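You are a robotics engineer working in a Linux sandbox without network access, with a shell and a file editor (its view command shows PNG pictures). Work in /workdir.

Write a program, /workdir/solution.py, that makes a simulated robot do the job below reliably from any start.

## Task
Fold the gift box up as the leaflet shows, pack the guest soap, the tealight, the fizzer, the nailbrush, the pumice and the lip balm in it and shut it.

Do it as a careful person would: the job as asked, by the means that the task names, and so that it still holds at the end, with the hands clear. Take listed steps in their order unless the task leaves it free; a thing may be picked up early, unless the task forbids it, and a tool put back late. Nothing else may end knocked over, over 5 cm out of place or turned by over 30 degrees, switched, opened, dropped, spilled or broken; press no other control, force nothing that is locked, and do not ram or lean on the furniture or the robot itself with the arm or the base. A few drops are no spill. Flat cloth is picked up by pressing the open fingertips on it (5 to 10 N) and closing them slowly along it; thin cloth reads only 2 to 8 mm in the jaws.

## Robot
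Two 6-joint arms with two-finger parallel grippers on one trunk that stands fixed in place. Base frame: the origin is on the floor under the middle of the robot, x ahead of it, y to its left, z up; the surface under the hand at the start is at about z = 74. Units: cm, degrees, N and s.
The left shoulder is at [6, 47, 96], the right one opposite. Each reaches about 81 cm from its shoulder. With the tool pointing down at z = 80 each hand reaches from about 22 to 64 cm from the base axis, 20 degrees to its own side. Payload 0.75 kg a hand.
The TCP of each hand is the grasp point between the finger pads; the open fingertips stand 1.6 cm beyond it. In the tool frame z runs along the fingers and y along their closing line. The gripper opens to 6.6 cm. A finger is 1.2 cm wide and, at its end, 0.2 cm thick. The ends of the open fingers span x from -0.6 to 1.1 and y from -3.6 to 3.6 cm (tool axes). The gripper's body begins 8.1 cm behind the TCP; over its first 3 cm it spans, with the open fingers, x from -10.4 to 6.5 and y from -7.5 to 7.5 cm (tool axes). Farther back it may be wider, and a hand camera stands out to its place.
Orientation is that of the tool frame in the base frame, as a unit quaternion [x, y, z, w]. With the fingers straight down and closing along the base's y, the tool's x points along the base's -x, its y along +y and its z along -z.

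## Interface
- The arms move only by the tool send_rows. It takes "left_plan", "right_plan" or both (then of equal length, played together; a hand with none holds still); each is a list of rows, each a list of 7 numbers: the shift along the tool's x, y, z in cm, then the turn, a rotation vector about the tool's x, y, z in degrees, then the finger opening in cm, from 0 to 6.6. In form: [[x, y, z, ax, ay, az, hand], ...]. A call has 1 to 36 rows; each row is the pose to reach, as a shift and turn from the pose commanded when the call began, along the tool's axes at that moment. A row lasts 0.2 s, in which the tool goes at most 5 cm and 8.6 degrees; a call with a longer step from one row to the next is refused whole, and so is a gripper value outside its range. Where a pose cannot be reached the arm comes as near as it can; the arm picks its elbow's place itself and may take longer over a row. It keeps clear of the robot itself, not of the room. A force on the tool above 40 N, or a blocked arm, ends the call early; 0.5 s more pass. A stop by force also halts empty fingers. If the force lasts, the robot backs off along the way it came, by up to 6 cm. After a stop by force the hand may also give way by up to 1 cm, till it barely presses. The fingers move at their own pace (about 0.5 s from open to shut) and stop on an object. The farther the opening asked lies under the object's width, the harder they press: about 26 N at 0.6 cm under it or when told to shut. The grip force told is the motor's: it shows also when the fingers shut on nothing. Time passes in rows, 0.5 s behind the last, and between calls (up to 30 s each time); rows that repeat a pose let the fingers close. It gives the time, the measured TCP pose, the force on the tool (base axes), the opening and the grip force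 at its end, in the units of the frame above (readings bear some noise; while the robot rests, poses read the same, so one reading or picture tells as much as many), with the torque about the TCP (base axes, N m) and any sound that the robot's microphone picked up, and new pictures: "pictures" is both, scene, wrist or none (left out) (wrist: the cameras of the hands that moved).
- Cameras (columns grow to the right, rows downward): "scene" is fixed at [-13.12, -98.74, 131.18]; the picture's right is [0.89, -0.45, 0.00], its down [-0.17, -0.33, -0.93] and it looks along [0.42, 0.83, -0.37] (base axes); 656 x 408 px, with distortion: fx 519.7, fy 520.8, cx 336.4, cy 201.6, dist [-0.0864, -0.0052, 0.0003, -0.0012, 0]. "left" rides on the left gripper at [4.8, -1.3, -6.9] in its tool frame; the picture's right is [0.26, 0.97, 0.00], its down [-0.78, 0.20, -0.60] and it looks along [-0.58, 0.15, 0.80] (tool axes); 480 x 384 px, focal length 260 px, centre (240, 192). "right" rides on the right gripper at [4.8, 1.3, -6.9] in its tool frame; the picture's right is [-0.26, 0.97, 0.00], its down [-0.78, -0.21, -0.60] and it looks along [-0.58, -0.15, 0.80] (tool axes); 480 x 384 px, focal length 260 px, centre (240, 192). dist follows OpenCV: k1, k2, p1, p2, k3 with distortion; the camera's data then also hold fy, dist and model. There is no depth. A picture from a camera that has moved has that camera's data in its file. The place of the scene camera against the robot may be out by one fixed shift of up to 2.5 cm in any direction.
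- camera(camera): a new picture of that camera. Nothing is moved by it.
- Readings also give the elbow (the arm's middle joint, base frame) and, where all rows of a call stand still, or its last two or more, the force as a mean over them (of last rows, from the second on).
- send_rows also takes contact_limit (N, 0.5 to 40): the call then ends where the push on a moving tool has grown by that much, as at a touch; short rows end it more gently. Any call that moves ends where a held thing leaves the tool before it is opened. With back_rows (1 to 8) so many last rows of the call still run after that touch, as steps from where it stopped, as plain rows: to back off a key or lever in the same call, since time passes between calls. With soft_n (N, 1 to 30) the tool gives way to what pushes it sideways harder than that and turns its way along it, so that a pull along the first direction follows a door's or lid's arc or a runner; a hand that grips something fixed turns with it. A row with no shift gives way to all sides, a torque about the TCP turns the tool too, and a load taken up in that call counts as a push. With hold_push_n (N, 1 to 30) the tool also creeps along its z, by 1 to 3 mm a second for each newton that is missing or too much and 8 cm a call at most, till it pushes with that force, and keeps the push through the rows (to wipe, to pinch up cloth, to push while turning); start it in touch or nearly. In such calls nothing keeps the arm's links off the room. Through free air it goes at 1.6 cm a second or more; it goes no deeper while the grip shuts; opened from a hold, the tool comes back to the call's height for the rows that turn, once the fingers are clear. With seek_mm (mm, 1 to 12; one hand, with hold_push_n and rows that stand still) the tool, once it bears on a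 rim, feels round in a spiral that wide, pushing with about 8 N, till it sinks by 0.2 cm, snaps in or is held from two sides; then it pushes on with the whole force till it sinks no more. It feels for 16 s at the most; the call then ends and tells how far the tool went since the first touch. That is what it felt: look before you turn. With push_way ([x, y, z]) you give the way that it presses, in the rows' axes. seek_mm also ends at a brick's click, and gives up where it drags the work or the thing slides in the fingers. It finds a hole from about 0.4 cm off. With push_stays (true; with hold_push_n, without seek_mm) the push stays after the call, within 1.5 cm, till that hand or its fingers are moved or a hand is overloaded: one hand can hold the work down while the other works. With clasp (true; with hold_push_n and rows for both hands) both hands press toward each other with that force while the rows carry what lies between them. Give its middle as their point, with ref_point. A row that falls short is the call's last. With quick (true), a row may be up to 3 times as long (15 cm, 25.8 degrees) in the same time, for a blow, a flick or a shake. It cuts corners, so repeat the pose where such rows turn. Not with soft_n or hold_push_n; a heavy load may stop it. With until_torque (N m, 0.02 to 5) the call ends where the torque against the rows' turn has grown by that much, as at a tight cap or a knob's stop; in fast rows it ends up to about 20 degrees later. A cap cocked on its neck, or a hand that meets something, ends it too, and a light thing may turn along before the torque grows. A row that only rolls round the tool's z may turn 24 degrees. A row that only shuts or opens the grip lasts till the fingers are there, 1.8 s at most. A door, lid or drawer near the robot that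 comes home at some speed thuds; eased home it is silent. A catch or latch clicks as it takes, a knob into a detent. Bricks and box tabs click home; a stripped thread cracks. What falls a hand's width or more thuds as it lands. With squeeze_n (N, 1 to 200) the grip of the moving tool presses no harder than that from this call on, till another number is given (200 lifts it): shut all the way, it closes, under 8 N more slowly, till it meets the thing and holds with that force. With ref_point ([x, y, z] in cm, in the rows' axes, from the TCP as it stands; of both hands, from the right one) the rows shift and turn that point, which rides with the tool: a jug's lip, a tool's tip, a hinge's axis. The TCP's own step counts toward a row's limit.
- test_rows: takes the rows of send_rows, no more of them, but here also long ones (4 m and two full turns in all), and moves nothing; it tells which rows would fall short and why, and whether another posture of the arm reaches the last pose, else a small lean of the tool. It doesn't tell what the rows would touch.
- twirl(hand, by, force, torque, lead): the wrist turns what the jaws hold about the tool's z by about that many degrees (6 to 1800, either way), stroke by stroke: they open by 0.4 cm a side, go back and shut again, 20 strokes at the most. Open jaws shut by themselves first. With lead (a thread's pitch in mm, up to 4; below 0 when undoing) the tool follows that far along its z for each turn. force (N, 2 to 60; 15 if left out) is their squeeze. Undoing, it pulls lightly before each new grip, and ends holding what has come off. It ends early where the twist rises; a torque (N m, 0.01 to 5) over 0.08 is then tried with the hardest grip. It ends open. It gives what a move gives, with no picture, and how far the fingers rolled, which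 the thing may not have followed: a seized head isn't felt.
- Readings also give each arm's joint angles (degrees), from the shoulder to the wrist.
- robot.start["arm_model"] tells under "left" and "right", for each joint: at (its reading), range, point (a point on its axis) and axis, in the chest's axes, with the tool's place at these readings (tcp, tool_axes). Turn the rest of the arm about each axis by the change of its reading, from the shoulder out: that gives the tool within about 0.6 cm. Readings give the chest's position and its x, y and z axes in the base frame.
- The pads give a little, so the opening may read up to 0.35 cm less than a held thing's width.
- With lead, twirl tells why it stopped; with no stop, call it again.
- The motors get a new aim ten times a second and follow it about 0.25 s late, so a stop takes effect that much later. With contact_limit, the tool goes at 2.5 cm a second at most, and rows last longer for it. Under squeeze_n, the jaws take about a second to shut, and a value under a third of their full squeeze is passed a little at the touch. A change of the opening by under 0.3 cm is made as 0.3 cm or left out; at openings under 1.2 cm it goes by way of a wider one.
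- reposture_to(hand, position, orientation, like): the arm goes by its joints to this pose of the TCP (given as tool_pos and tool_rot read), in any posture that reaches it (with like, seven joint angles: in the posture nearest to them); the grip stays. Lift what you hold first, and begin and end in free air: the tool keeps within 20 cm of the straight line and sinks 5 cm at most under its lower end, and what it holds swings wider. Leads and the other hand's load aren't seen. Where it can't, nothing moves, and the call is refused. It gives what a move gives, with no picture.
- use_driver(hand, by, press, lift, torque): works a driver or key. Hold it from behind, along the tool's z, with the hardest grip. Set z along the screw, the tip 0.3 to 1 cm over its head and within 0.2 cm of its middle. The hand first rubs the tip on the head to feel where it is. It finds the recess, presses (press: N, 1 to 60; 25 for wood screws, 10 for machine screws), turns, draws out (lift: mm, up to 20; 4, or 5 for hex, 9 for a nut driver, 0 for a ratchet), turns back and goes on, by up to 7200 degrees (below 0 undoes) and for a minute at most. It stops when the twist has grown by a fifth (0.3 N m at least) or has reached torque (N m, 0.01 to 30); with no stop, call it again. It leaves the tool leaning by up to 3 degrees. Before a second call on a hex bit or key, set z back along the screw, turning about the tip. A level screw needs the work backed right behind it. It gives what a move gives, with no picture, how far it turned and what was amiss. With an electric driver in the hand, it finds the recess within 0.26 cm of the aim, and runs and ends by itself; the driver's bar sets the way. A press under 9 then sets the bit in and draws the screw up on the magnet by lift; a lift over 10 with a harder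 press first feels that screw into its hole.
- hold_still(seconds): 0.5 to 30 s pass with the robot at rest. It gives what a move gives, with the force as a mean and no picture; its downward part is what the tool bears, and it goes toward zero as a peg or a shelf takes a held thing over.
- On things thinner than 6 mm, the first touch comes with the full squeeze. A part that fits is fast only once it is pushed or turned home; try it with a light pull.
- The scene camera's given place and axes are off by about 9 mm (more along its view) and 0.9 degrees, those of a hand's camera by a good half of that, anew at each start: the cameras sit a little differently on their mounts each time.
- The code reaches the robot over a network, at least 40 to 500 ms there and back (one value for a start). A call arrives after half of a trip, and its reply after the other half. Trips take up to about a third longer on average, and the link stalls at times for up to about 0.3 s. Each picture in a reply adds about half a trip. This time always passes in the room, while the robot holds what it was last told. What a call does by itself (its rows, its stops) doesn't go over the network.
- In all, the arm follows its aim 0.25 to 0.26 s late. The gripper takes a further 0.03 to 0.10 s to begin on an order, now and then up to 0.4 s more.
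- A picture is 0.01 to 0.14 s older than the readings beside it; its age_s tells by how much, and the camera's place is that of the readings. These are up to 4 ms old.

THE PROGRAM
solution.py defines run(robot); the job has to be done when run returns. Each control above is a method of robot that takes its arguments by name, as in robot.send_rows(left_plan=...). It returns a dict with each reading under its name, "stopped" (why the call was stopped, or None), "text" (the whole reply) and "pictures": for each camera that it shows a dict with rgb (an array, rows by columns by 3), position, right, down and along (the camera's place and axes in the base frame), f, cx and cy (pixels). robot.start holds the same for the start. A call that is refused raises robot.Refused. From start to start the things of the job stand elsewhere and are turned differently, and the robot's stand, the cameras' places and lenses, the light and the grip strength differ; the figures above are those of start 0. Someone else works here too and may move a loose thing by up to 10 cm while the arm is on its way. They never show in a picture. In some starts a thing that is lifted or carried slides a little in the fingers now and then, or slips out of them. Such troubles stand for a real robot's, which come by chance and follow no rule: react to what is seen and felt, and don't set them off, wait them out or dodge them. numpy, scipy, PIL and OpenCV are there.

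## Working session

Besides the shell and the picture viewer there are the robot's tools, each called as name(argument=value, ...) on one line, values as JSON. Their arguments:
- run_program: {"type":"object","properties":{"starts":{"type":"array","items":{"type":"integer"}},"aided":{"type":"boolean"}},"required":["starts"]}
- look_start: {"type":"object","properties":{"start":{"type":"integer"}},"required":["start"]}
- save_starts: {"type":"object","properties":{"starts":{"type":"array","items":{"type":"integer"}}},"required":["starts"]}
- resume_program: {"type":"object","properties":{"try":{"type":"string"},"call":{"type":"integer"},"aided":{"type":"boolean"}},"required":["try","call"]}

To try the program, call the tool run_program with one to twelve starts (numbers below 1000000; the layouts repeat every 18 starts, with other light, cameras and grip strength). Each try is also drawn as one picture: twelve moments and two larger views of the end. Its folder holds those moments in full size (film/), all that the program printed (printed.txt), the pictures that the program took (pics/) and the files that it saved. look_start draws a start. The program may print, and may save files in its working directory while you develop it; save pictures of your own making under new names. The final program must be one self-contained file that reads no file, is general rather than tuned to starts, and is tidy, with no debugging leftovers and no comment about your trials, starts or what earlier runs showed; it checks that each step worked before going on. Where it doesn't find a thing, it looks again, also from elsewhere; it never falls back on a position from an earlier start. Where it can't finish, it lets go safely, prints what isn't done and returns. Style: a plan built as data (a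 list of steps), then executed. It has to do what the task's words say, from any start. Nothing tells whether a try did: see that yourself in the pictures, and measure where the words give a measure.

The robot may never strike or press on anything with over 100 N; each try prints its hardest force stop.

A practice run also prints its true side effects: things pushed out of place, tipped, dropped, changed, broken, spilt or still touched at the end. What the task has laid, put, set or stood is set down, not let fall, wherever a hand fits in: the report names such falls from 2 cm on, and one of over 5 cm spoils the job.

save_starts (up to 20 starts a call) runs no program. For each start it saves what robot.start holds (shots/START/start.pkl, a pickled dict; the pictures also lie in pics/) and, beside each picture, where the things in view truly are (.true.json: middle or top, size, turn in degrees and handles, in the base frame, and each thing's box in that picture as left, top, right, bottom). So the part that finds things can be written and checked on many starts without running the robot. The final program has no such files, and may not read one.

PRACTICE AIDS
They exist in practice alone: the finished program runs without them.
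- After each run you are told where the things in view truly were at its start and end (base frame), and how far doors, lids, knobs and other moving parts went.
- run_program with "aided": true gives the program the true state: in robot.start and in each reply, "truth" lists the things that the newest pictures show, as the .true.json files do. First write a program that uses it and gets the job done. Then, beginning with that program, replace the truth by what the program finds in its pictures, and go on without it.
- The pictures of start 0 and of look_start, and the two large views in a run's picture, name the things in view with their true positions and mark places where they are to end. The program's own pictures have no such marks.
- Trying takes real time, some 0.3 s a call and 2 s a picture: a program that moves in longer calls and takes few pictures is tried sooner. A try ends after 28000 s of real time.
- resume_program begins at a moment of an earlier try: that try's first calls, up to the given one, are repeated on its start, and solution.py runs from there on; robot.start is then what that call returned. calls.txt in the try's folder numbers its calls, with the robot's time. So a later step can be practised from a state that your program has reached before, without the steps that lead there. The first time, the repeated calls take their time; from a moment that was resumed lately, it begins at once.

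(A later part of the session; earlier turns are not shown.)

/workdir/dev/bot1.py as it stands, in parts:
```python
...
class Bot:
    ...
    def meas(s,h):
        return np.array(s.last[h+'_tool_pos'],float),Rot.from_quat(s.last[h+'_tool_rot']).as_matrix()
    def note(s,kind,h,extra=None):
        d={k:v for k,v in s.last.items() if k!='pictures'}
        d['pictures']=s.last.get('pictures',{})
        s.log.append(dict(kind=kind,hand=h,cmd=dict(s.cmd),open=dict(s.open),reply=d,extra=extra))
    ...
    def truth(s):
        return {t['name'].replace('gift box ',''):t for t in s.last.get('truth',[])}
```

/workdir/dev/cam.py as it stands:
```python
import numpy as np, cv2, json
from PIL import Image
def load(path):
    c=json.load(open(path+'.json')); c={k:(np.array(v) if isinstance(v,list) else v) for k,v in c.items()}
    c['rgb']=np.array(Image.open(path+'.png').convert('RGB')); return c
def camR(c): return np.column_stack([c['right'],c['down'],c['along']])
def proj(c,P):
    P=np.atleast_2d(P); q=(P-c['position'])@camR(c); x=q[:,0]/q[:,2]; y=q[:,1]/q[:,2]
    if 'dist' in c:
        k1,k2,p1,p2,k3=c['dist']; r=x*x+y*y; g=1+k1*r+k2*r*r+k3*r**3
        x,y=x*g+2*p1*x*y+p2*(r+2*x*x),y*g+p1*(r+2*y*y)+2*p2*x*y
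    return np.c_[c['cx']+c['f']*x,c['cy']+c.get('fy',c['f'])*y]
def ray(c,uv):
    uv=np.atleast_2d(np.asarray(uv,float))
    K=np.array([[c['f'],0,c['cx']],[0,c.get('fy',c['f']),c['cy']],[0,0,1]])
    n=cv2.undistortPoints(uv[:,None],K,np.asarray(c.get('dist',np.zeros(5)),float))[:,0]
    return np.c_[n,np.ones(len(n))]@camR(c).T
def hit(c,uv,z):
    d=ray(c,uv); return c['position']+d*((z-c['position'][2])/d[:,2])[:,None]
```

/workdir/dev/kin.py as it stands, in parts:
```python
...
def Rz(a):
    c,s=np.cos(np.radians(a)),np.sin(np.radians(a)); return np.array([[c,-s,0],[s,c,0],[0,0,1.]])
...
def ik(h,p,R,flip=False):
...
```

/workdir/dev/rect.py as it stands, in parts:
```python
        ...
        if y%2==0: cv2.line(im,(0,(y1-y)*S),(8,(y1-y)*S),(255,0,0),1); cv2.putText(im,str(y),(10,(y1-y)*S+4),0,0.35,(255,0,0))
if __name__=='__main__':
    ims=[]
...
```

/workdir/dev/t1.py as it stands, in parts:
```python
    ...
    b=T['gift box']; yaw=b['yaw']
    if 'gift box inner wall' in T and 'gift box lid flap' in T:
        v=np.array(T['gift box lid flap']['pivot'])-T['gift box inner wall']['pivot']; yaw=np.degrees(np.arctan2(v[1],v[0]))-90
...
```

```bash
cd /workdir; ls runs/004_start2; cat > dev/t2.py <<'EOF'
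import sys; sys.path.insert(0,'dev')
from kin import *
import pickle
np.set_printoptions(suppress=True,linewidth=200,precision=2)
for run in ['004_start2']:
    L=pickle.load(open(f'runs/{run}/log.pkl','rb'))
    prev={}
    for e in L:
        h=e['hand']; r=e['reply']; qc=ik(h,*e['cmd'][h]); qm=np.array(r[h+'_joint angles'])[[0,1,3,4,5,6]]
        if e['kind']=='rows':
            path=e['extra']; qp=ik(h,*path[-2]) if len(path)>1 else prev[h]
            if h=='right' or len(path)>1: print(h[0],round(r['time'],1),len(path),qc.round(),'dq',(qc-qp).round(1),'err',(qm-qc).round(1))
        prev[h]=qc
EOF
python3 dev/t2.py
```

```text
calls.txt
film
film.png
log.pkl
pics
printed.txt
solution.py
l 9.1 24 [ 65.  35.  79. -29.  49. -80.] dq [-0.2  0.8 -0.7  0.5 -1.9 -6.9] err [0.1 0.7 0.8 0.  0.3 0.2]
l 12.3 10 [ 71.  32.  94. -45.  58.   3.] dq [0.3 0.  0.7 0.  1.4 6.9] err [-0.3  1.9  0.1  0.3 -0.5 -0.5]
l 14.6 6 [ 52.  38.  72.  -4.  40. -68.] dq [ -3.    3.   -6.7  11.1   1.4 -14.8] err [ 0.   0.6  1.2 -0.8  0.   0.6]
l 16.9 6 [ 46.  26.  89.  13.  59. -60.] dq [-1.3 -1.7  2.9  2.8  3.   1.2] err [ 0.4  2.2 -0.5 -0.6 -0.  -0.3]
l 25.2 9 [ 65.  42.  73. -18.  51.  31.] dq [ 1.9  3.1 -4.3 -3.5  2.5  9.8] err [-0.1  0.5  1.   0.5  0.2 -0.5]
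l 29.6 16 [ 45.  45.  70.  -1.  49. 112.] dq [-1.2  0.3 -0.3  1.1 -0.4  5. ] err [ 0.1  0.8  0.8  0.1  0.1 -0.6]
l 32.7 10 [ 50.  34.  90.  25.  39. 161.] dq [ 0.7 -1.3  2.6  3.  -2.2  4.4] err [-0.2  2.2 -0.2 -0.6 -0.  -0.4]
l 38.5 24 [44. 61. 36.  5. 80.  4.] dq [-0.1  0.5 -1.  -1.  -0.1 -6.7] err [0.2 1.  0.3 0.3 0.5 0.4]
l 47.2 11 [51. 31. 97. 12. 35. 79.] dq [ 1.3 -1.7  3.7 -0.5 -3.5  8.1] err [-0.2  2.1 -0.4 -0.1  0.4 -0.6]
l 49.1 4 [57. 36. 89.  0. 38. 70.] dq [ 1.4  1.3 -2.1 -2.8  0.6 -2.5] err [-0.3  0.7  0.8  0.6  0.3  0.1]
l 52.2 10 [ 57.  37.  78.   9.  30. 126.] dq [ 0.3  0.3 -1.2 -1.  -1.   7.4] err [-0.4  0.6  1.   0.1  0.4 -0.7]
l 54.2 5 [49. 34. 85. 20. 48. 86.] dq [-1.3 -0.2  0.8 -0.1  3.8 -5.9] err [ 0.2  2.   0.1 -0.  -0.3  0.5]
l 61.9 3 [50. 32. 91. 28. 40. 63.] dq [ 0.3 -0.1  2.   3.2 -2.7 -8.3] err [-0.3  2.  -0.3 -0.7  0.4  1. ]
l 66.6 17 [ 32.  39.  94.  68.  37. 129.] dq [-0.6  0.3  0.2  1.7 -0.8  4.7] err [ 0.3  0.6 -0.1 -0.2 -0.1 -0.7]
l 70.1 12 [ 53.  25. 105.  12.  20. 120.] dq [ 2.  -0.9  0.9 -7.2 -1.2  2.2] err [-0.3  2.  -0.3  0.8  0.4 -0.8]
l 71.9 4 [ 53.  30.  92.   3.  40. 111.] dq [ 0.3  1.4 -3.3 -2.   4.9 -2.5] err [-0.3  0.5  1.1  0.4 -0.4  0.3]
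l 81.7 16 [ 36.  36.  83.  29.  56. -27.] dq [-0.7  1.  -1.9 -0.3  2.4 -6.6] err [ 0.4  0.5  1.  -0.3 -0.3  0.6]
l 86.6 19 [ 52.  41.  89. -85.  27. -31.] dq [ -0.2   0.4   1.4 -10.9  -1.4   4.6] err [-0.   0.6 -0.3  1.2  0.  -0.8]
l 89.9 11 [  63.   36.   75.  -38.   56. -143.] dq [ 1.2  0.4 -2.2  1.   4.  -7.1] err [-0.2  1.6  1.   0.1 -0.2  0.5]
l 95.5 23 [ 43.  43.  68.  13.  52. -40.] dq [-0.7 -0.5  1.9  2.1 -2.8  4.3] err [ 0.3  2.4 -0.2 -0.7  0.4 -0.1]
l 105.0 15 [ 60.  38.  75. -19.  59.  92.] dq [ 0.9  0.5 -1.2 -0.3  2.6  7.1] err [-0.2  0.7  0.8  0.2  0.  -0.6]
l 107.5 7 [ 59.  29. 105. -17.  12. 132.] dq [ 0.2 -0.3  3.8 -3.8 -7.1  9.6] err [ 0.1  1.9 -0.3  0.8  0.8 -0.9]
r 116.3 18 [  38.   20.  118.   27.   30. -104.] dq [ -0.9   1.5  -0.3   3.7  -0.2 -11. ] err [ 0.4  0.4  0.3 -0.3 -0.1  0.5]
r 120.5 16 [38. 20. 95.  8. 63. 23.] dq [-0.4  0.4 -1.7  0.4  2.4  6.3] err [ 0.3  0.5  0.9 -0.1 -0.  -0.5]
r 125.6 20 [  44.   18.  117.   18.   24. -120.] dq [ -0.2   0.4   0.5   3.5  -1.  -10.3] err [ 0.3  0.4  0.  -0.7  0.   1.1]
r 131.0 22 [19. 42. 73. 45. 71. -7.] dq [-0.8  0.6 -0.8  1.6  0.   5.5] err [ 0.4  0.4  1.  -0.6 -0.2 -0.3]
r 132.2 1 [19. 43. 73. 45. 70. -8.] dq [ 0.   0.5  0.2  0.2 -0.5 -0.5] err [ 0.4  0.4  0.7 -0.7 -0.   0.1]
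r 133.4 1 [19. 43. 73. 45. 70. -8.] dq [ 0.   0.5  0.2  0.2 -0.4 -0.5] err [ 0.4  0.5  0.5 -0.7  0.   0.4]
r 134.5 1 [19. 43. 73. 45. 70. -8.] dq [ 0.  -0.5 -0.2 -0.2  0.4  0.5] err [ 0.3  0.9  0.7 -0.5 -0.3 -0.1]
r 135.6 1 [19. 42. 73. 45. 71. -7.] dq [ 0.  -0.5 -0.2 -0.2  0.5  0.5] err [ 0.3  1.5  0.9 -0.4 -0.2 -0.3]
r 136.6 1 [19. 42. 73. 45. 71. -7.] dq [ 0.  -0.4 -0.2 -0.2  0.5  0.5] err [ 0.3  1.9  0.9 -0.2 -0.2 -0.3]
r 141.2 18 [ 56.  29.  83.  -2.  64. -66.] dq [ 2.4 -0.8  1.3 -2.9 -1.5 -2.5] err [-0.1  2.   0.1  0.   0.1  0.5]
r 147.5 26 [ 55.  20. 112. -33.  18. 140.] dq [ 0.7  0.4 -0.2 -5.7  1.2 12.7] err [-0.4  0.6  0.4  0.6 -0.1 -0.9]
r 151.2 12 [54. 48. 53. -5. 69. 34.] dq [ 0.4  3.8 -7.4 -0.8  5.6 -6. ] err [-0.5  0.8  0.5  0.2  0.4  0.2]
r 156.1 18 [  35.   27.   84.   -3.   51. -108.] dq [-1.3 -0.7  0.8  0.9 -0.5 -8.7] err [ 0.5  2.   0.4 -0.3 -0.2  0.7]
r 157.4 1 [  35.   28.   85.   -3.   50. -108.] dq [ 0.   0.4  0.4 -0.  -0.8  0.1] err [ 0.4  1.6  0.1 -0.2  0.1  0.4]
r 158.4 1 [  35.   28.   85.   -3.   49. -107.] dq [ 0.   0.4  0.4 -0.  -0.8  0.1] err [ 0.4  1.2  0.1 -0.2  0.   0.4]
r 159.5 1 [  35.   28.   85.   -3.   50. -108.] dq [ 0.  -0.4 -0.4  0.   0.8 -0.1] err [ 0.3  1.6  0.4 -0.2 -0.1  0.4]
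r 160.7 1 [  35.   27.   84.   -3.   51. -108.] dq [ 0.  -0.4 -0.4  0.   0.8 -0.1] err [ 0.3  2.   0.9 -0.2 -0.3  0.5]
r 161.7 1 [  35.   27.   84.   -3.   52. -108.] dq [ 0.  -0.4 -0.4  0.   0.8 -0.1] err [ 0.3  2.1  0.8 -0.2 -0.1  0.5]
r 166.0 17 [ 30.  23.  98.  32.  55. -21.] dq [-0.3 -0.9  2.3  2.7 -1.7  4.2] err [ 0.5  2.  -0.3 -0.7  0.2 -0.5]
r 168.6 8 [43. 22. 98. 12. 52. 53.] dq [ 1.5  0.5 -0.9 -2.3  1.2  8.9] err [-0.3  0.6  0.8  0.3 -0.1 -0.7]
r 171.1 7 [61. 41. 63.  3. 61. 86.] dq [ 2.1  3.9 -7.1 -1.3  2.6  4.2] err [-0.2  0.5  1.1  0.2  0.1 -0.4]
r 176.4 21 [ 53.  58.  44. -25.  66. -50.] dq [-0.6 -0.7  2.2 -1.1 -3.1 -6.1] err [ 0.4  2.7 -0.4  0.3  0.4  0.4]
r 177.7 1 [ 53.  58.  44. -26.  66. -50.] dq [ 0.   0.3  0.3 -0.1 -0.6  0.3] err [0.3 2.2 0.1 0.3 0.1 0. ]
r 178.7 1 [ 53.  58.  44. -26.  65. -50.] dq [ 0.   0.4  0.3 -0.1 -0.6  0.3] err [ 0.3  1.8 -0.1  0.3  0.3 -0.3]
r 179.9 1 [ 53.  58.  44. -26.  66. -50.] dq [ 0.  -0.4 -0.3  0.1  0.6 -0.3] err [ 0.3  2.2  0.2  0.2 -0.1  0. ]
r 181.0 1 [ 53.  58.  44. -25.  66. -50.] dq [ 0.  -0.3 -0.3  0.1  0.6 -0.3] err [ 0.3  2.3  0.5  0.1 -0.3  0.3]
r 182.1 1 [ 53.  57.  43. -25.  67. -50.] dq [ 0.  -0.3 -0.3  0.1  0.6 -0.3] err [ 0.3  2.6  0.8  0.  -0.2  0.3]
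r 186.2 16 [  70.   23.  109.  -71.   48. -102.] dq [ 0.9 -1.9  3.3 -2.6 -1.  -3.5] err [-0.3  1.9 -0.3  0.6  0.1  0.3]
r 189.7 12 [ 58.  28. 101. -29.  40. -71.] dq [-1.3  0.1  0.2  3.5 -1.6  2.3] err [ 0.3  0.6  0.4 -0.1  0.1 -0.3]
r 193.2 12 [  60.   18.  124.  -65.   22. -115.] dq [-0.2 -0.8  1.7 -3.4 -1.7 -3.5] err [-0.   1.7 -0.2  0.2  0.3  0.4]
r 198.6 21 [ 42.  19. 117.  -3.  15. -49.] dq [-0.8  0.1 -0.   2.9 -0.6  3.3] err [ 0.4  1.   0.7 -1.   0.1  0.3]
r 199.8 1 [ 42.  20. 117.  -3.  14. -49.] dq [ 0.   0.7  0.1 -0.2 -0.9  0.2] err [ 0.4  0.4  0.5 -0.3  0.3  0.1]
r 201.1 1 [ 42.  20. 117.  -3.  13. -48.] dq [ 0.   0.7  0.1 -0.2 -0.8  0.2] err [ 0.3  0.5  0.3 -0.3  0.5  0.1]
r 202.2 1 [ 42.  20. 117.  -3.  14. -49.] dq [ 0.  -0.7 -0.1  0.2  0.8 -0.2] err [ 0.3  1.2  0.5 -0.6  0.1  0.5]
r 203.3 1 [ 42.  19. 117.  -3.  15. -49.] dq [ 0.  -0.7 -0.1  0.2  0.9 -0.2] err [ 0.3  1.7  0.6 -0.5  0.1  0.8]
r 204.3 1 [ 42.  18. 117.  -3.  16. -49.] dq [ 0.  -0.7 -0.2  0.1  0.9 -0.1] err [ 0.3  1.6  0.7 -0.6  0.2  1. ]
r 205.9 3 [ 49.  25.  98.   2.  41. -59.] dq [ 2.5  2.8 -6.9  0.8  8.7 -2.9] err [-0.4  0.4  1.   0.1 -0.1  0.2]
r 210.4 17 [49. 38. 77. -8. 57. 64.] dq [-0.2  1.  -1.8  0.3  1.5  6.4] err [ 0.2  0.7  0.7  0.2  0.  -0.8]
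r 215.2 19 [ 45.  32.  95. -10.  14. -66.] dq [ -1.    0.1   0.    8.6  -1.5 -15.7] err [ 0.3  2.1 -0.  -0.6  0.1  0.7]
r 217.5 5 [ 40.  48.  53.  16.  72. -96.] dq [ -0.6   5.6 -11.9   1.2  12.8  -0.8] err [ 0.2  0.3  1.5 -0.  -0.5  0.3]
r 218.7 1 [ 40.  48.  53.  16.  71. -96.] dq [ 0.   0.3  0.5  0.1 -0.7 -0.2] err [ 0.2  0.6  0.6 -0.  -0.1  0.3]
r 219.8 1 [ 40.  49.  54.  16.  71. -96.] dq [ 0.   0.3  0.4  0.1 -0.7 -0.2] err [ 0.2  0.7  0.3 -0.2  0.   0.4]
r 220.9 1 [ 40.  48.  53.  16.  71. -96.] dq [ 0.  -0.3 -0.4 -0.1  0.7  0.2] err [ 0.2  0.9  0.7 -0.1 -0.1  0.2]
r 222.0 1 [ 40.  48.  53.  16.  72. -96.] dq [ 0.  -0.3 -0.5 -0.1  0.7  0.2] err [ 0.2  1.2  1.  -0.  -0.1 -0. ]
r 223.0 1 [ 40.  48.  52.  15.  73. -95.] dq [ 0.  -0.3 -0.5 -0.1  0.7  0.2] err [ 0.2  1.6  0.8 -0.1 -0.1 -0.2]
r 226.3 12 [51. 56. 47.  6. 64. -4.] dq [ 1.   1.4 -2.1 -1.1  0.7  7.9] err [-0.1  0.6  1.1  0.1 -0.1 -0.5]
r 230.4 15 [  42.   43.   63.   -6.   65. -109.] dq [-0.7 -1.2  1.8 -0.9 -1.2 -7. ] err [ 0.4  2.3 -0.1 -0.   0.1  0.8]
```

```bash
cd /workdir; cat > dev/flatfit.py <<'EOF'
import sys; sys.path.insert(0,'dev')
from cam import *; from kin import *
import pickle
from scipy.ndimage import map_coordinates
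from scipy.optimize import least_squares
np.set_printoptions(suppress=True,linewidth=200,precision=2)
HALF=[(0,-17.4),(3.2,-17.4),(3.4,-17.7),(6.4,-17.7),(6.6,-17.4),(8.7,-17.4),(8.7,-12.11),None,(9.35,-12.95),(12.8,-12.95),(13.7,-11.0),(13.7,-7.07),None,(13.89,-7.07),(13.89,7.07),None,(13.7,7.07),(13.7,10.4),(12.7,12.35),(9.35,12.35),None,(9.6,12.9),(10.7,13.7),(11.7,15.0),(12.6,16.8),(12.6,23.6),(8.72,25.2),None,(8.2,25.9),(7.2,29.8),(0,29.8)]
def samples(H=HALF,ds=0.4):
    P=[];N=[];I=[]
    for i,(a,b) in enumerate(zip(H,H[1:])):
        if a is None or b is None: continue
        a=np.array(a);b=np.array(b);L=np.linalg.norm(b-a)
        if L<0.8: continue
        t=(b-a)/L;n=np.array([t[1],-t[0]])
        for s in np.linspace(0.25,L-0.25,max(2,int(L/ds))):
            for m in (1,-1):
                P.append([*((a+t*s)*[m,1]),0.3]);N.append([*(n*[m,1]),0]);I.append((i,s/L))
    return np.array(P),np.array(N),np.array(I)
def chroma(rgb):
    f=rgb.astype(np.float32); return (f[...,1]+f[...,2])/2-f[...,0],f.max(2)
def moved(c,x,piv):
    R=Rot.from_rotvec(x[3:],degrees=True).as_matrix(); d=dict(c)
    d['position']=piv+R@(c['position']-piv)+x[:3]
    for k in ('right','down','along'): d[k]=R@c[k]
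    return d
def fit(c,P,N,piv,verbose=False):
    ch,val=chroma(c['rgb']); 
    teal=(ch/(val+8)>0.25)
    dark=cv2.morphologyEx(((val<75)&~teal).astype(np.uint8),cv2.MORPH_OPEN,np.ones((7,7)))
    dark=cv2.dilate(dark,np.ones((7,7)))
    x=np.zeros(6)
    for W in (45,30,20,12,6,4,4):
        cc=moved(c,x,piv); front=((P-cc['position'])@cc['along'])>3
        uv=proj(cc,P); t=proj(cc,P+0.05*np.cross([0,0,1],N))-uv; n=np.c_[t[:,1],-t[:,0]]; n/=np.linalg.norm(n,axis=1)[:,None]
        n*=np.sign(np.sum(n*(proj(cc,P+0.05*N)-uv),1))[:,None]
        s=np.arange(-W-3,W+3.01,0.5); q=uv[:,None]+n[:,None]*s[None,:,None]-0.5
        g=lambda im,cv=np.nan: map_coordinates(im.astype(np.float32),[q[...,1],q[...,0]],order=1,cval=cv)
        C=g(ch);Tl=g(teal);Dk=g(dark,1)
        edge=(Tl[:,:-1]>=0.5)&(Tl[:,1:]<0.5)&(Dk[:,1:]<0.1)
        edge[:,:6]=False; edge[:,-6:]=False
        edge[:,6:-6]&=(Tl[:,:-13]>0.5)&(Tl[:,12:-1]<0.5)
        cost=np.where(edge,np.abs(s[:-1]),1e3); k=cost.argmin(1); ok=(cost.min(1)<1e3)&front
        idx=np.where(ok)[0]; k=k[idx]
        seg=C[idx[:,None],k[:,None]+np.arange(-6,7)]; ins=seg[:,:2].mean(1); 
        fr=np.clip(seg/ins[:,None],0,1); off=s[k]-3.25+0.5*fr.sum(1)
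        good=np.isfinite(off); idx=idx[good]; tgt=uv[idx]+n[idx]*off[good,None]
        if len(idx)<15: return None
        def res(x):
            r=np.sum((proj(moved(c,x,piv),P[idx])-tgt)*n[idx],1)
            sc=max(W/6,0.6); r=np.sign(r)*np.sqrt(np.log1p((r/sc)**2))
            return np.r_[r*0.5,x[:3]/1.0,x[3:]/4]
        o=least_squares(res,x); x=o.x
    r=np.sum((proj(moved(c,x,piv),P[idx])-tgt)*n[idx],1)
    sd=np.sqrt(np.diag(np.linalg.inv(o.jac.T@o.jac)))
    return x,idx,tgt,r,sd
def boxpose(L):
    T={}
    for e in L:
        for t in e['reply'].get('truth',[]): T[t['name'].replace('gift box ','')]=t
    ref={'inner wall':(0,-12.77),'wall top':(0,-12.11),'front wall':(0,-7.4),'back wall':(0,7.4),'lid':(0,12.11),'lid flap':(0,25.9),'right side':(9.15,0),'left side':(-9.15,0),'right lid wing':(8.72,19.02),'left lid wing':(-8.72,19.02)}
    A=np.array([ref[k] for k in ref if k in T]);B=np.array([T[k]['pivot'][:2] for k in ref if k in T])
    a=A-A.mean(0);b=B-B.mean(0); yaw=np.degrees(np.arctan2(np.sum(a[:,0]*b[:,1]-a[:,1]*b[:,0]),np.sum(a*b)))
    return np.r_[B.mean(0)-Rz(yaw)[:2,:2]@A.mean(0),74.0],yaw
if __name__=='__main__':
    P0,N0,I=samples(); out=[]; acc=[]
    for run in sys.argv[1:]:
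        L=pickle.load(open(f'runs/{run}/log.pkl','rb')); c0,yaw=boxpose(L); print(c0,yaw)
        P=P0@Rz(yaw).T+c0; N=N0@Rz(yaw).T
        for e in L:
            h=e['hand']; r=e['reply']
            if h not in r['pictures']: continue
            c=r['pictures'][h]; piv=np.array(r[h+'_tool_pos']); f=fit(c,P,N,piv)
            if f is None: print('none'); continue
            x,idx,tgt,rr,sd=f; R=Rot.from_quat(r[h+'_tool_rot']).as_matrix()
            print(h[0],np.array(r[h+'_joint angles'])[[0,1,3,4,5,6]].round(),x,'tool',R.T@x[:3],R.T@x[3:],len(idx),np.median(abs(rr)).round(2),sd[:3].max().round(2))
            out.append((run,h,r,x,sd,len(idx),np.median(abs(rr))))
            if np.median(abs(rr))<0.8:
                Q=hit(moved(c,x,piv),tgt,74.3); d=np.sum((Q-P[idx])*N[idx],1); acc+= [(I[i,0],I[i,1],dd) for i,dd in zip(idx,d)]
    acc=np.array(acc)
    for i in np.unique(acc[:,0]).astype(int):
        a=acc[acc[:,0]==i]; print(HALF[i],HALF[i+1],len(a),[np.median(a[(a[:,1]>=u)&(a[:,1]<u+.334),2]).round(2) for u in (0,.333,.667)])
    pickle.dump(out,open('v/calib.pkl','wb'))
EOF
python3 dev/flatfit.py 004_start2 004_start5 2>&1 | grep -v Warn | sed 's/np.float64//g' | cut -c1-190
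```

```text
[44.03 -4.94 74.  ] 172.0026337762059
l [ 65.  36.  80. -29.  50. -80.] [ 0.95  0.83  1.61  4.22  0.85 -2.2 ] tool [ 1.74 -0.1  -1.08] [ 3.02 -0.22  3.77] 111 0.31 0.12
l [ 70.  34.  94. -45.  57.   2.] [-0.36  1.38  1.    4.08 -0.09 -1.93] tool [ 1.54  0.09 -0.81] [-0.38  2.26  3.89] 201 0.17 0.1
l [ 52.  39.  73.  -5.  40. -67.] [ 0.41  1.69  0.6   2.91  0.05 -3.08] tool [ 1.56 -0.16 -0.96] [1.98 0.74 3.67] 79 0.08 0.39
l [ 46.  28.  88.  12.  59. -60.] [-0.05  1.53  0.93  1.09  0.04 -4.3 ] tool [ 1.29 -0.37 -1.19] [1.06 1.23 4.13] 233 0.14 0.08
l [ 65.  42.  74. -18.  51.  30.] [-0.69  1.18  0.58  2.97  0.05 -3.28] tool [ 1.1   0.48 -0.88] [-0.99  1.56  4.03] 120 0.12 0.07
l [ 45.  46.  71.  -0.  49. 111.] [ 0.51 -0.31  1.07  2.5   2.58 -2.46] tool [ 0.16 -0.82 -0.9 ] [-3.57 -0.68  2.39] 58 0.28 0.3
l [ 50.  36.  90.  24.  39. 161.] [ 0.74  0.56  0.93  0.38  0.01 -4.  ] tool [ 0.32 -0.67 -1.09] [-0.96 -1.29  3.68] 55 0.06 0.38
l [44. 62. 36.  5. 81.  4.] [-0.32  0.93  0.97  1.23  1.35 -3.94] tool [ 0.81  0.44 -1.03] [-0.05  2.18  3.76] 76 0.08 0.6
l [51. 33. 97. 12. 36. 79.] [-0.57  0.13  0.67  0.99 -0.55 -4.37] tool [ 0.46  0.25 -0.72] [-0.95  0.17  4.41] 51 0.11 0.38
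l [57. 36. 90.  1. 38. 70.] [-0.69  0.3   0.99  2.1   0.58 -3.66] tool [ 0.5   0.16 -1.13] [-1.85  1.07  3.68] 103 0.15 0.24
l [ 56.  38.  79.   9.  31. 125.] [-0.45  0.27  0.8   1.84 -2.   -3.75] tool [ 0.24  0.18 -0.91] [-0.44 -0.69  4.56] 104 0.11 0.38
l [49. 36. 85. 20. 48. 87.] [-0.29 -0.19  1.24  1.45  0.05 -4.13] tool [ 0.67 -0.12 -1.09] [-2.14 -0.33  3.8 ] 89 0.12 0.26
l [50. 34. 91. 27. 40. 64.] [-0.66  0.37  0.53  0.42 -1.6  -4.3 ] tool [ 0.51  0.47 -0.61] [-0.67 -0.1   4.56] 61 0.04 0.64
l [ 32.  40.  94.  68.  37. 128.] [ 0.65  0.64  1.03 -0.73 -2.02 -3.68] tool [ 0.74 -0.16 -1.15] [-1.37 -0.44  4.01] 159 0.17 0.1
l [ 52.  27. 105.  13.  21. 120.] [-0.19 -0.25  0.82  4.35 -0.61 -4.19] tool [ 0.57 -0.1  -0.66] [-2.03 -2.93  4.92] 60 0.08 0.4
l [ 53.  30.  93.   4.  40. 111.] [-0.11 -0.45  1.57  2.11  0.78 -3.35] tool [ 0.67 -0.49 -1.41] [-2.21 -0.66  3.31] 73 0.18 0.37
l [ 37.  37.  84.  29.  56. -27.] [-0.66  1.2   0.91  0.03 -0.16 -4.19] tool [ 1.13 -0.1  -1.19] [0.65 1.49 3.87] 194 0.14 0.13
l [ 52.  42.  89. -84.  27. -32.] [ 0.26  1.27  2.07  5.12 -0.63 -0.39] tool [ 2.02  0.05 -1.38] [2.72 1.23 4.22] 71 0.23 0.33
l [  62.   37.   76.  -38.   56. -142.] [-0.56 -0.06  0.67  5.66 -2.77 -4.03] tool [-0.03  0.09 -0.87] [3.69 0.39 6.5 ] 55 0.12 0.49
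l [ 43.  46.  67.  12.  52. -40.] [-0.36  1.43  0.64  1.64  0.08 -3.92] tool [ 1.21 -0.   -1.06] [0.93 1.57 3.83] 146 0.15 0.14
l [ 60.  38.  76. -19.  59.  92.] [-0.46 -0.54  1.23  3.35  1.97 -2.31] tool [ 0.26 -0.45 -1.33] [-3.02  0.8   3.27] 73 0.14 0.21
l [ 59.  31. 105. -16.  13. 131.] [-0.28 -0.27  1.2   3.72 -0.51 -2.88] tool [ 0.59 -0.49 -1.  ] [-2.18 -1.64  3.86] 90 0.21 0.21
r [  39.   20.  118.   27.   30. -103.] [-0.74  0.81 -0.73 -0.66 -4.36  6.24] tool [-0.85  0.42  0.91] [ 1.61  1.18 -7.38] 72 0.23 0.17
r [38. 20. 96.  8. 63. 23.] [ 0.17  1.34 -0.17 -1.29 -3.6   6.  ] tool [-0.45  1.25  0.3 ] [ 2.2  -2.58 -6.25] 98 0.18 0.47
r [  44.   19.  117.   17.   24. -118.] [-0.6   0.99 -0.45 -0.99 -4.66  6.54] tool [-1.01 -0.31  0.64] [ 1.39  1.68 -7.79] 78 0.08 0.19
r [19. 43. 74. 44. 70. -8.] [-0.74  1.16 -0.9  -3.11 -5.04  4.1 ] tool [0.38 0.36 1.55] [ 4.51 -0.99 -5.53] 81 0.04 0.74
r [ 56.  31.  83.  -2.  64. -66.] [-0.49  0.1   0.19  0.38 -3.91  5.91] tool [-0.35  0.35 -0.21] [ 3.56  1.41 -5.97] 59 0.06 0.93
r [ 55.  21. 112. -32.  18. 139.] [-0.7   2.37  0.46 -1.15 -3.65  7.49] tool [2.37 0.84 0.09] [-2.11  1.59 -7.98] 130 0.19 0.21
r [53. 49. 54. -5. 69. 34.] [ 0.31  0.59  0.22  1.19 -2.56  7.69] tool [-0.53  0.45 -0.14] [-1.46 -2.73 -7.59] 73 0.12 0.58
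r [  36.   29.   85.   -3.   51. -107.] [ 0.02  0.81 -0.28 -2.12 -3.69  6.04] tool [-0.5  -0.59  0.37] [ 1.22  2.7  -6.77] 176 0.17 0.08
r [ 30.  25.  98.  32.  55. -21.] [-0.73  1.09 -0.66 -2.21 -5.43  5.52] tool [0.14 0.91 1.14] [ 3.94 -0.55 -7.  ] 103 0.13 0.16
r [43. 22. 99. 12. 52. 52.] [-0.08  1.59 -0.39 -1.26 -4.86  6.07] tool [0.48 1.4  0.71] [ 0.39 -3.79 -6.9 ] 103 0.14 0.2
r [60. 42. 65.  3. 61. 85.] [-0.39  1.45  0.33  0.4  -4.92  5.58] tool [ 1.    1.17 -0.04] [-2.31 -2.92 -6.45] 130 0.18 0.14
r [ 54.  60.  43. -25.  67. -50.] [-0.1   0.99 -0.32  0.27 -3.11  7.23] tool [-1.02 -0.18  0.17] [ 4.59 -1.7  -6.17] 94 0.17 0.23
r [  69.   25.  109.  -70.   48. -102.] [-0.72  2.19  0.61 -1.84 -1.16  7.28] tool [ 1.49 -1.67 -0.85] [ 2.63  3.56 -6.18] 140 0.13 0.18
r [ 58.  28. 102. -29.  40. -72.] [-0.63  1.53 -0.15 -0.49 -2.63  7.57] tool [-1.3  -1.03 -0.07] [ 3.37  0.95 -7.23] 67 0.07 0.17
r [  60.   20.  124.  -65.   22. -115.] [-0.83  1.07  0.48  1.23 -1.45  7.83] tool [ 0.63 -1.14 -0.61] [ 3.1   4.03 -6.25] 46 0.08 0.8
r [ 42.  20. 118.  -4.  15. -48.] [ 0.27 -0.66  0.01  1.37  1.69 -5.05] tool [ 0.66 -0.25 -0.11] [-0.08  0.57  5.47] 98 1.52 0.15
r [ 49.  25.  99.   2.  41. -59.] [-0.41  1.15 -0.05 -0.68 -3.68  6.55] tool [-1.2   0.08  0.22] [ 2.27  0.32 -7.18] 85 0.12 0.3
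r [50. 39. 78. -8. 57. 63.] [ 0.09  0.1   0.23 -3.09 -1.74  2.22] tool [-0.11  0.12 -0.21] [ 2.36 -2.14 -2.72] 39 0.22 0.84
r [ 45.  34.  95. -11.  14. -66.] [-1.22  1.04 -0.29 -0.65 -5.07  7.09] tool [-1.49  0.65  0.08] [ 3.17 -1.82 -7.94] 58 0.18 0.39
r [ 40.  48.  54.  16.  72. -95.] [-0.68  0.18 -0.82 -0.3  -5.26  4.43] tool [-0.36  0.49  0.89] [ 2.47  3.1  -5.63] 107 0.27 0.31
r [51. 56. 48.  6. 64. -4.] [-0.31  0.96 -0.08  0.08 -3.61  6.9 ] tool [-0.55  0.81  0.27] [ 1.25 -1.62 -7.51] 56 0.17 0.17
r [  42.   45.   63.   -6.   65. -109.] [-0.24  0.38 -0.21 -1.31 -4.06  5.72] tool [-0.41 -0.21  0.18] [ 1.44  3.7  -5.92] 140 0.15 0.1
[35.96  0.69 74.  ] -166.04270027708387
l [ 36.  22. 115.  30.  40. -67.] [ 0.95  0.04  1.46 -3.93  1.94  7.79] tool [-0.59  0.72 -1.48] [ 0.12 -4.72 -7.59] 104 0.21 0.12
l [ 54.  19. 114.  -5.  37.  48.] [-0.47  0.39  1.28 -4.31  2.9   7.03] tool [ 0.32  0.19 -1.37] [ 3.53  1.53 -7.85] 94 0.17 0.41
l [ 73.  30.  89. -32.  50. -68.] [-0.65  0.33  0.44 -3.72  5.4   5.73] tool [-0.25 -0.36 -0.72] [ 1.09 -4.5  -7.37] 51 0.07 0.39
l [  44.   33.   84.   -8.   53. -108.] [-0.23 -0.29  0.82 -5.19  3.46  5.89] tool [-0.19  0.28 -0.83] [-2.3  -4.45 -6.96] 192 0.27 0.1
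l [  55.   36.   84.   28.   32. -170.] [-0.25  0.21  1.38 -4.64  3.22  7.27] tool [ 0.14  0.59 -1.28] [-2.91  3.   -8.2 ] 54 0.1 0.64
l [ 54.  19. 103.  12.  52. -53.] [ 0.1  -0.37  1.41 -4.21  3.72  6.42] tool [-0.62  0.12 -1.33] [ 1.59 -5.07 -6.67] 163 0.14 0.28
l [ 62.  60.  37. -18.  82. 107.] [-0.7   0.41  0.44 -3.59  3.84  4.64] tool [ 0.09  0.72 -0.57] [-1.37  4.79 -4.94] 32 0.15 0.49
l [ 73.  39.  83. -22.  50.  43.] [-0.05  0.81  0.84 -4.01  5.29  5.87] tool [ 0.33  0.69 -0.87] [ 4.55  2.17 -7.28] 123 0.1 0.17
l [ 52.  37.  88.  -3.  41. 120.] [-0.26 -0.06 -0.05 -4.96 -1.18  5.51] tool [0.16 0.22 0.01] [ 3.56  2.69 -6.03] 21 0.05 0.98
l [ 40.  21. 119.  50.  25.  22.] [ 0.94  1.29  0.57 -3.78  0.18  7.83] tool [-1.28  0.34 -1.06] [ 4.51 -2.06 -7.15] 86 0.14 0.3
l [ 58.  28. 104.  25.  30. 167.] [-0.69 -0.17  0.49  1.36  2.75  2.81] tool [-0.15  0.76 -0.38] [-0.26 -1.93 -3.68] 27 0.55 0.99
l [50. 45. 68.  5. 65.  9.] [ 0.39  0.1   0.78 -5.15  2.7   5.53] tool [-0.27  0.26 -0.8 ] [ 5.56 -1.55 -5.57] 87 0.11 0.29
l [ 55.  22. 120. -22.  18.  44.] [-0.09  0.44  0.17 -0.76 -1.29  7.8 ] tool [ 0.22  0.32 -0.28] [-2.87 -1.79 -7.19] 30 0.04 0.79
l [ 60.  24. 110.   8.  29.  90.] [-0.55  0.52  0.65 -2.38  1.73  5.98] tool [ 0.21  0.53 -0.82] [ 1.54  1.02 -6.4 ] 70 0.11 0.48
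l [ 66.  30. 100.  -4.  33.  83.] [-0.14  0.83  0.06 -2.68  2.22  4.64] tool [-0.07  0.8  -0.28] [ 1.62  1.41 -5.39] 19 0.43 0.79
l [ 65.  31.  92.  -0.  25. 140.] [ 0.07  1.06  0.87 -4.59  4.11  5.85] tool [-0.57 -0.21 -1.24] [ 0.34  2.82 -8.01] 111 0.4 0.06
none
l [ 57.  27. 100.  19.  40.  93.] [-0.25  0.1   0.55 -1.11  2.53  6.05] tool [ 0.24  0.16 -0.54] [ 0.55  1.4  -6.48] 88 0.27 0.23
l [ 59.  27. 104.  28.  32.  70.] [ 0.26 -0.15  0.04  1.3   2.76  6.63] tool [-0.14 -0.27  0.02] [-0.76 -0.71 -7.22] 35 0.17 0.56
l [ 38.  32. 112.  84.  31. 114.] [-1.62 -0.01  1.02 -1.64 -1.62  0.29] tool [-0.97  1.44 -0.81] [-0.71  2.05  0.83] 64 1.09 0.54
none
l [ 62.  24. 105.  -1.  35. 124.] [-0.83  0.4   0.08 -1.07  2.26  5.37] tool [ 0.08  0.87 -0.29] [-0.65  0.66 -5.85] 64 0.11 0.41
r [  43.   27.  102.   32.   46. -147.] [ 0.39  0.25  1.47  2.69  1.71 -1.65] tool [ 0.01 -0.84 -1.3 ] [ 2.68 -1.6   1.77] 95 0.12 0.18
r [ 71.  30.  87. -40.  57. -49.] [ 0.18 -0.74  1.1   1.83  3.56 -0.64] tool [ 1.06  0.08 -0.81] [-1.36 -3.47  1.59] 118 0.09 0.39
r [ 50.  34.  87.  11.  42. -26.] [ 0.33 -0.38  1.22  2.03  1.21 -1.4 ] tool [-0.19 -0.42 -1.24] [-1.29 -1.48  1.92] 53 0.06 0.36
r [ 69.  32.  88. -21.  56.  55.] [-0.38 -0.38  1.09  0.88  2.25 -1.5 ] tool [ 0.19 -0.35 -1.15] [-1.29  1.9   1.67] 91 0.1 0.19
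r [ 69.  27. 114. -49.  13. -48.] [ 0.11 -0.42  0.85  2.51  1.55 -2.64] tool [ 0.41 -0.08 -0.86] [ 1.26 -0.52  3.72] 65 0.08 0.31
r [ 62.  37.  82. -10.  34. -70.] [ 1.04 -0.67  1.15  2.91  3.63  0.22] tool [ 1.22 -0.69 -0.94] [-0.15 -4.21  2.01] 99 0.14 0.33
r [ 22.  32.  97.  49.  61. -14.] [ 0.85 -0.93  0.92  2.97 -0.05 -1.1 ] tool [-0.54 -0.17 -1.46] [-3.02 -0.93  0.15] 76 0.11 0.56
r [ 64.  23.  95.  -3.  60. -57.] [ 0.14 -0.33  1.17  2.71  2.72 -1.04] tool [ 0.37 -0.01 -1.17] [-0.87 -3.68  1.26] 104 0.23 0.38
r [ 66.  15. 122. -49.  20. 166.] [-0.62 -0.61  0.82  0.55  1.37 -2.2 ] tool [-0.13 -0.28 -1.15] [ 0.77 -0.18  2.53] 83 0.04 0.24
r [61. 39. 73. -6. 61. 43.] [-0.24  0.05  0.37  2.09  0.49 -0.55] tool [ 0.14  0.13 -0.4 ] [-2.01 -0.29  0.89] 54 0.07 0.89
r [ 42.  18. 102.  -6.  45. -99.] [ 0.04  0.11  1.24  2.11  1.73 -1.3 ] tool [ 0.12 -0.41 -1.17] [ 0.49 -2.24  1.97] 85 0.06 0.51
r [ 36.  13. 115.  34.  47. -20.] [ 0.26 -0.49  1.15  2.35  0.54 -1.53] tool [-0.13 -0.02 -1.27] [-2.04 -1.47  1.34] 139 0.18 0.09
r [ 44.  39.  93.  72.  49. 118.] [ 0.31 -0.06  1.58  2.77  1.08 -1.84] tool [ 0.88 -0.79 -1.1 ] [1.64 2.85 1.2 ] 46 0.17 0.82
r [68. 36. 77.  1. 55. 94.] [-0.6  -0.45  1.33  1.29  2.28 -1.03] tool [ 0.38 -0.41 -1.42] [-0.16  2.37  1.5 ] 170 0.17 0.07
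r [ 61.  48.  66. -29.  60. -37.] [ 0.08  0.24  0.56  2.31  1.77 -0.66] tool [-0.07 -0.37 -0.48] [-1.07 -2.36  1.48] 35 0.09 0.94
r [ 81.  22. 114. -66.  55. -96.] [-0.93 -0.13  0.25 -0.16  1.78 -2.29] tool [-0.37 -0.2  -0.87] [-0.23 -2.52  1.42] 110 0.15 0.18
r [ 68.  23. 110. -33.  41. -58.] [-0.24  0.06  0.85  1.55  2.35 -1.93] tool [ 0.06 -0.13 -0.87] [-0.55 -2.31  2.45] 58 0.19 0.21
r [ 69.  54.  54. -21.  65. -45.] [ 0.72 -0.38  1.25  2.54  4.44  0.87] tool [ 0.88 -0.77 -0.92] [-2.44 -4.58  0.2 ] 81 0.09 0.41
r [59. 26. 97.  4. 44. 15.] [ 0.51 -0.52  0.86  2.37  1.83 -0.1 ] tool [-0.23 -0.63 -0.92] [-2.91 -0.22  0.68] 51 0.23 0.5
r [  43.   42.   61.    7.   70. -125.] [ 0.31 -0.11  1.35  2.94  2.55 -0.59] tool [ 0.28 -0.2  -1.35] [ 2.29 -3.03  1.05] 132 0.13 0.25
r [  23.   31.   89.   43.   63. -160.] [ 0.87 -0.23  1.56  3.05  0.93 -1.33] tool [ 0.32 -0.92 -1.51] [ 3.07 -1.16  1.1 ] 105 0.09 0.2
r [ 58.  18. 111.  -2.  36. -48.] [ 0.16 -0.2   1.25  1.81  1.68 -1.38] tool [ 0.06 -0.35 -1.22] [-0.79 -1.89  1.95] 147 0.19 0.1
(0, -17.4) (3.2, -17.4) 587 [(-0.0), (-0.0), (-0.01)]
(3.4, -17.7) (6.4, -17.7) 486 [(-0.0), (0.0), (0.0)]
(6.6, -17.4) (8.7, -17.4) 334 [(-0.0), (-0.02), (-0.02)]
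(8.7, -17.4) (8.7, -12.11) 768 [(-0.05), (0.03), (0.1)]
(9.35, -12.95) (12.8, -12.95) 409 [(0.04), (0.05), (0.04)]
(12.8, -12.95) (13.7, -11.0) 253 [(-0.02), (-0.0), (0.01)]
(13.7, -11.0) (13.7, -7.07) 522 [(0.0), (-0.0), (-0.01)]
(13.89, -7.07) (13.89, 7.07) 1958 [(-0.0), (0.0), (-0.01)]
(13.7, 7.07) (13.7, 10.4) 390 [(-0.01), (-0.0), (0.0)]
(13.7, 10.4) (12.7, 12.35) 189 [(0.0), (0.01), (0.02)]
(12.7, 12.35) (9.35, 12.35) 281 [(-0.0), (0.0), (0.01)]
(9.6, 12.9) (10.7, 13.7) 105 [(0.04), (0.04), (-0.02)]
(10.7, 13.7) (11.7, 15.0) 118 [(-0.04), (-0.03), (-0.07)]
(11.7, 15.0) (12.6, 16.8) 137 [(-0.05), (-0.04), (-0.04)]
(12.6, 16.8) (12.6, 23.6) 392 [(0.02), (0.01), (0.01)]
(12.6, 23.6) (8.72, 25.2) 180 [(0.04), (0.03), (0.01)]
(8.2, 25.9) (7.2, 29.8) 173 [(0.01), (-0.02), (-0.08)]
(7.2, 29.8) (0, 29.8) 363 [(-0.02), (0.0), (0.0)]
```

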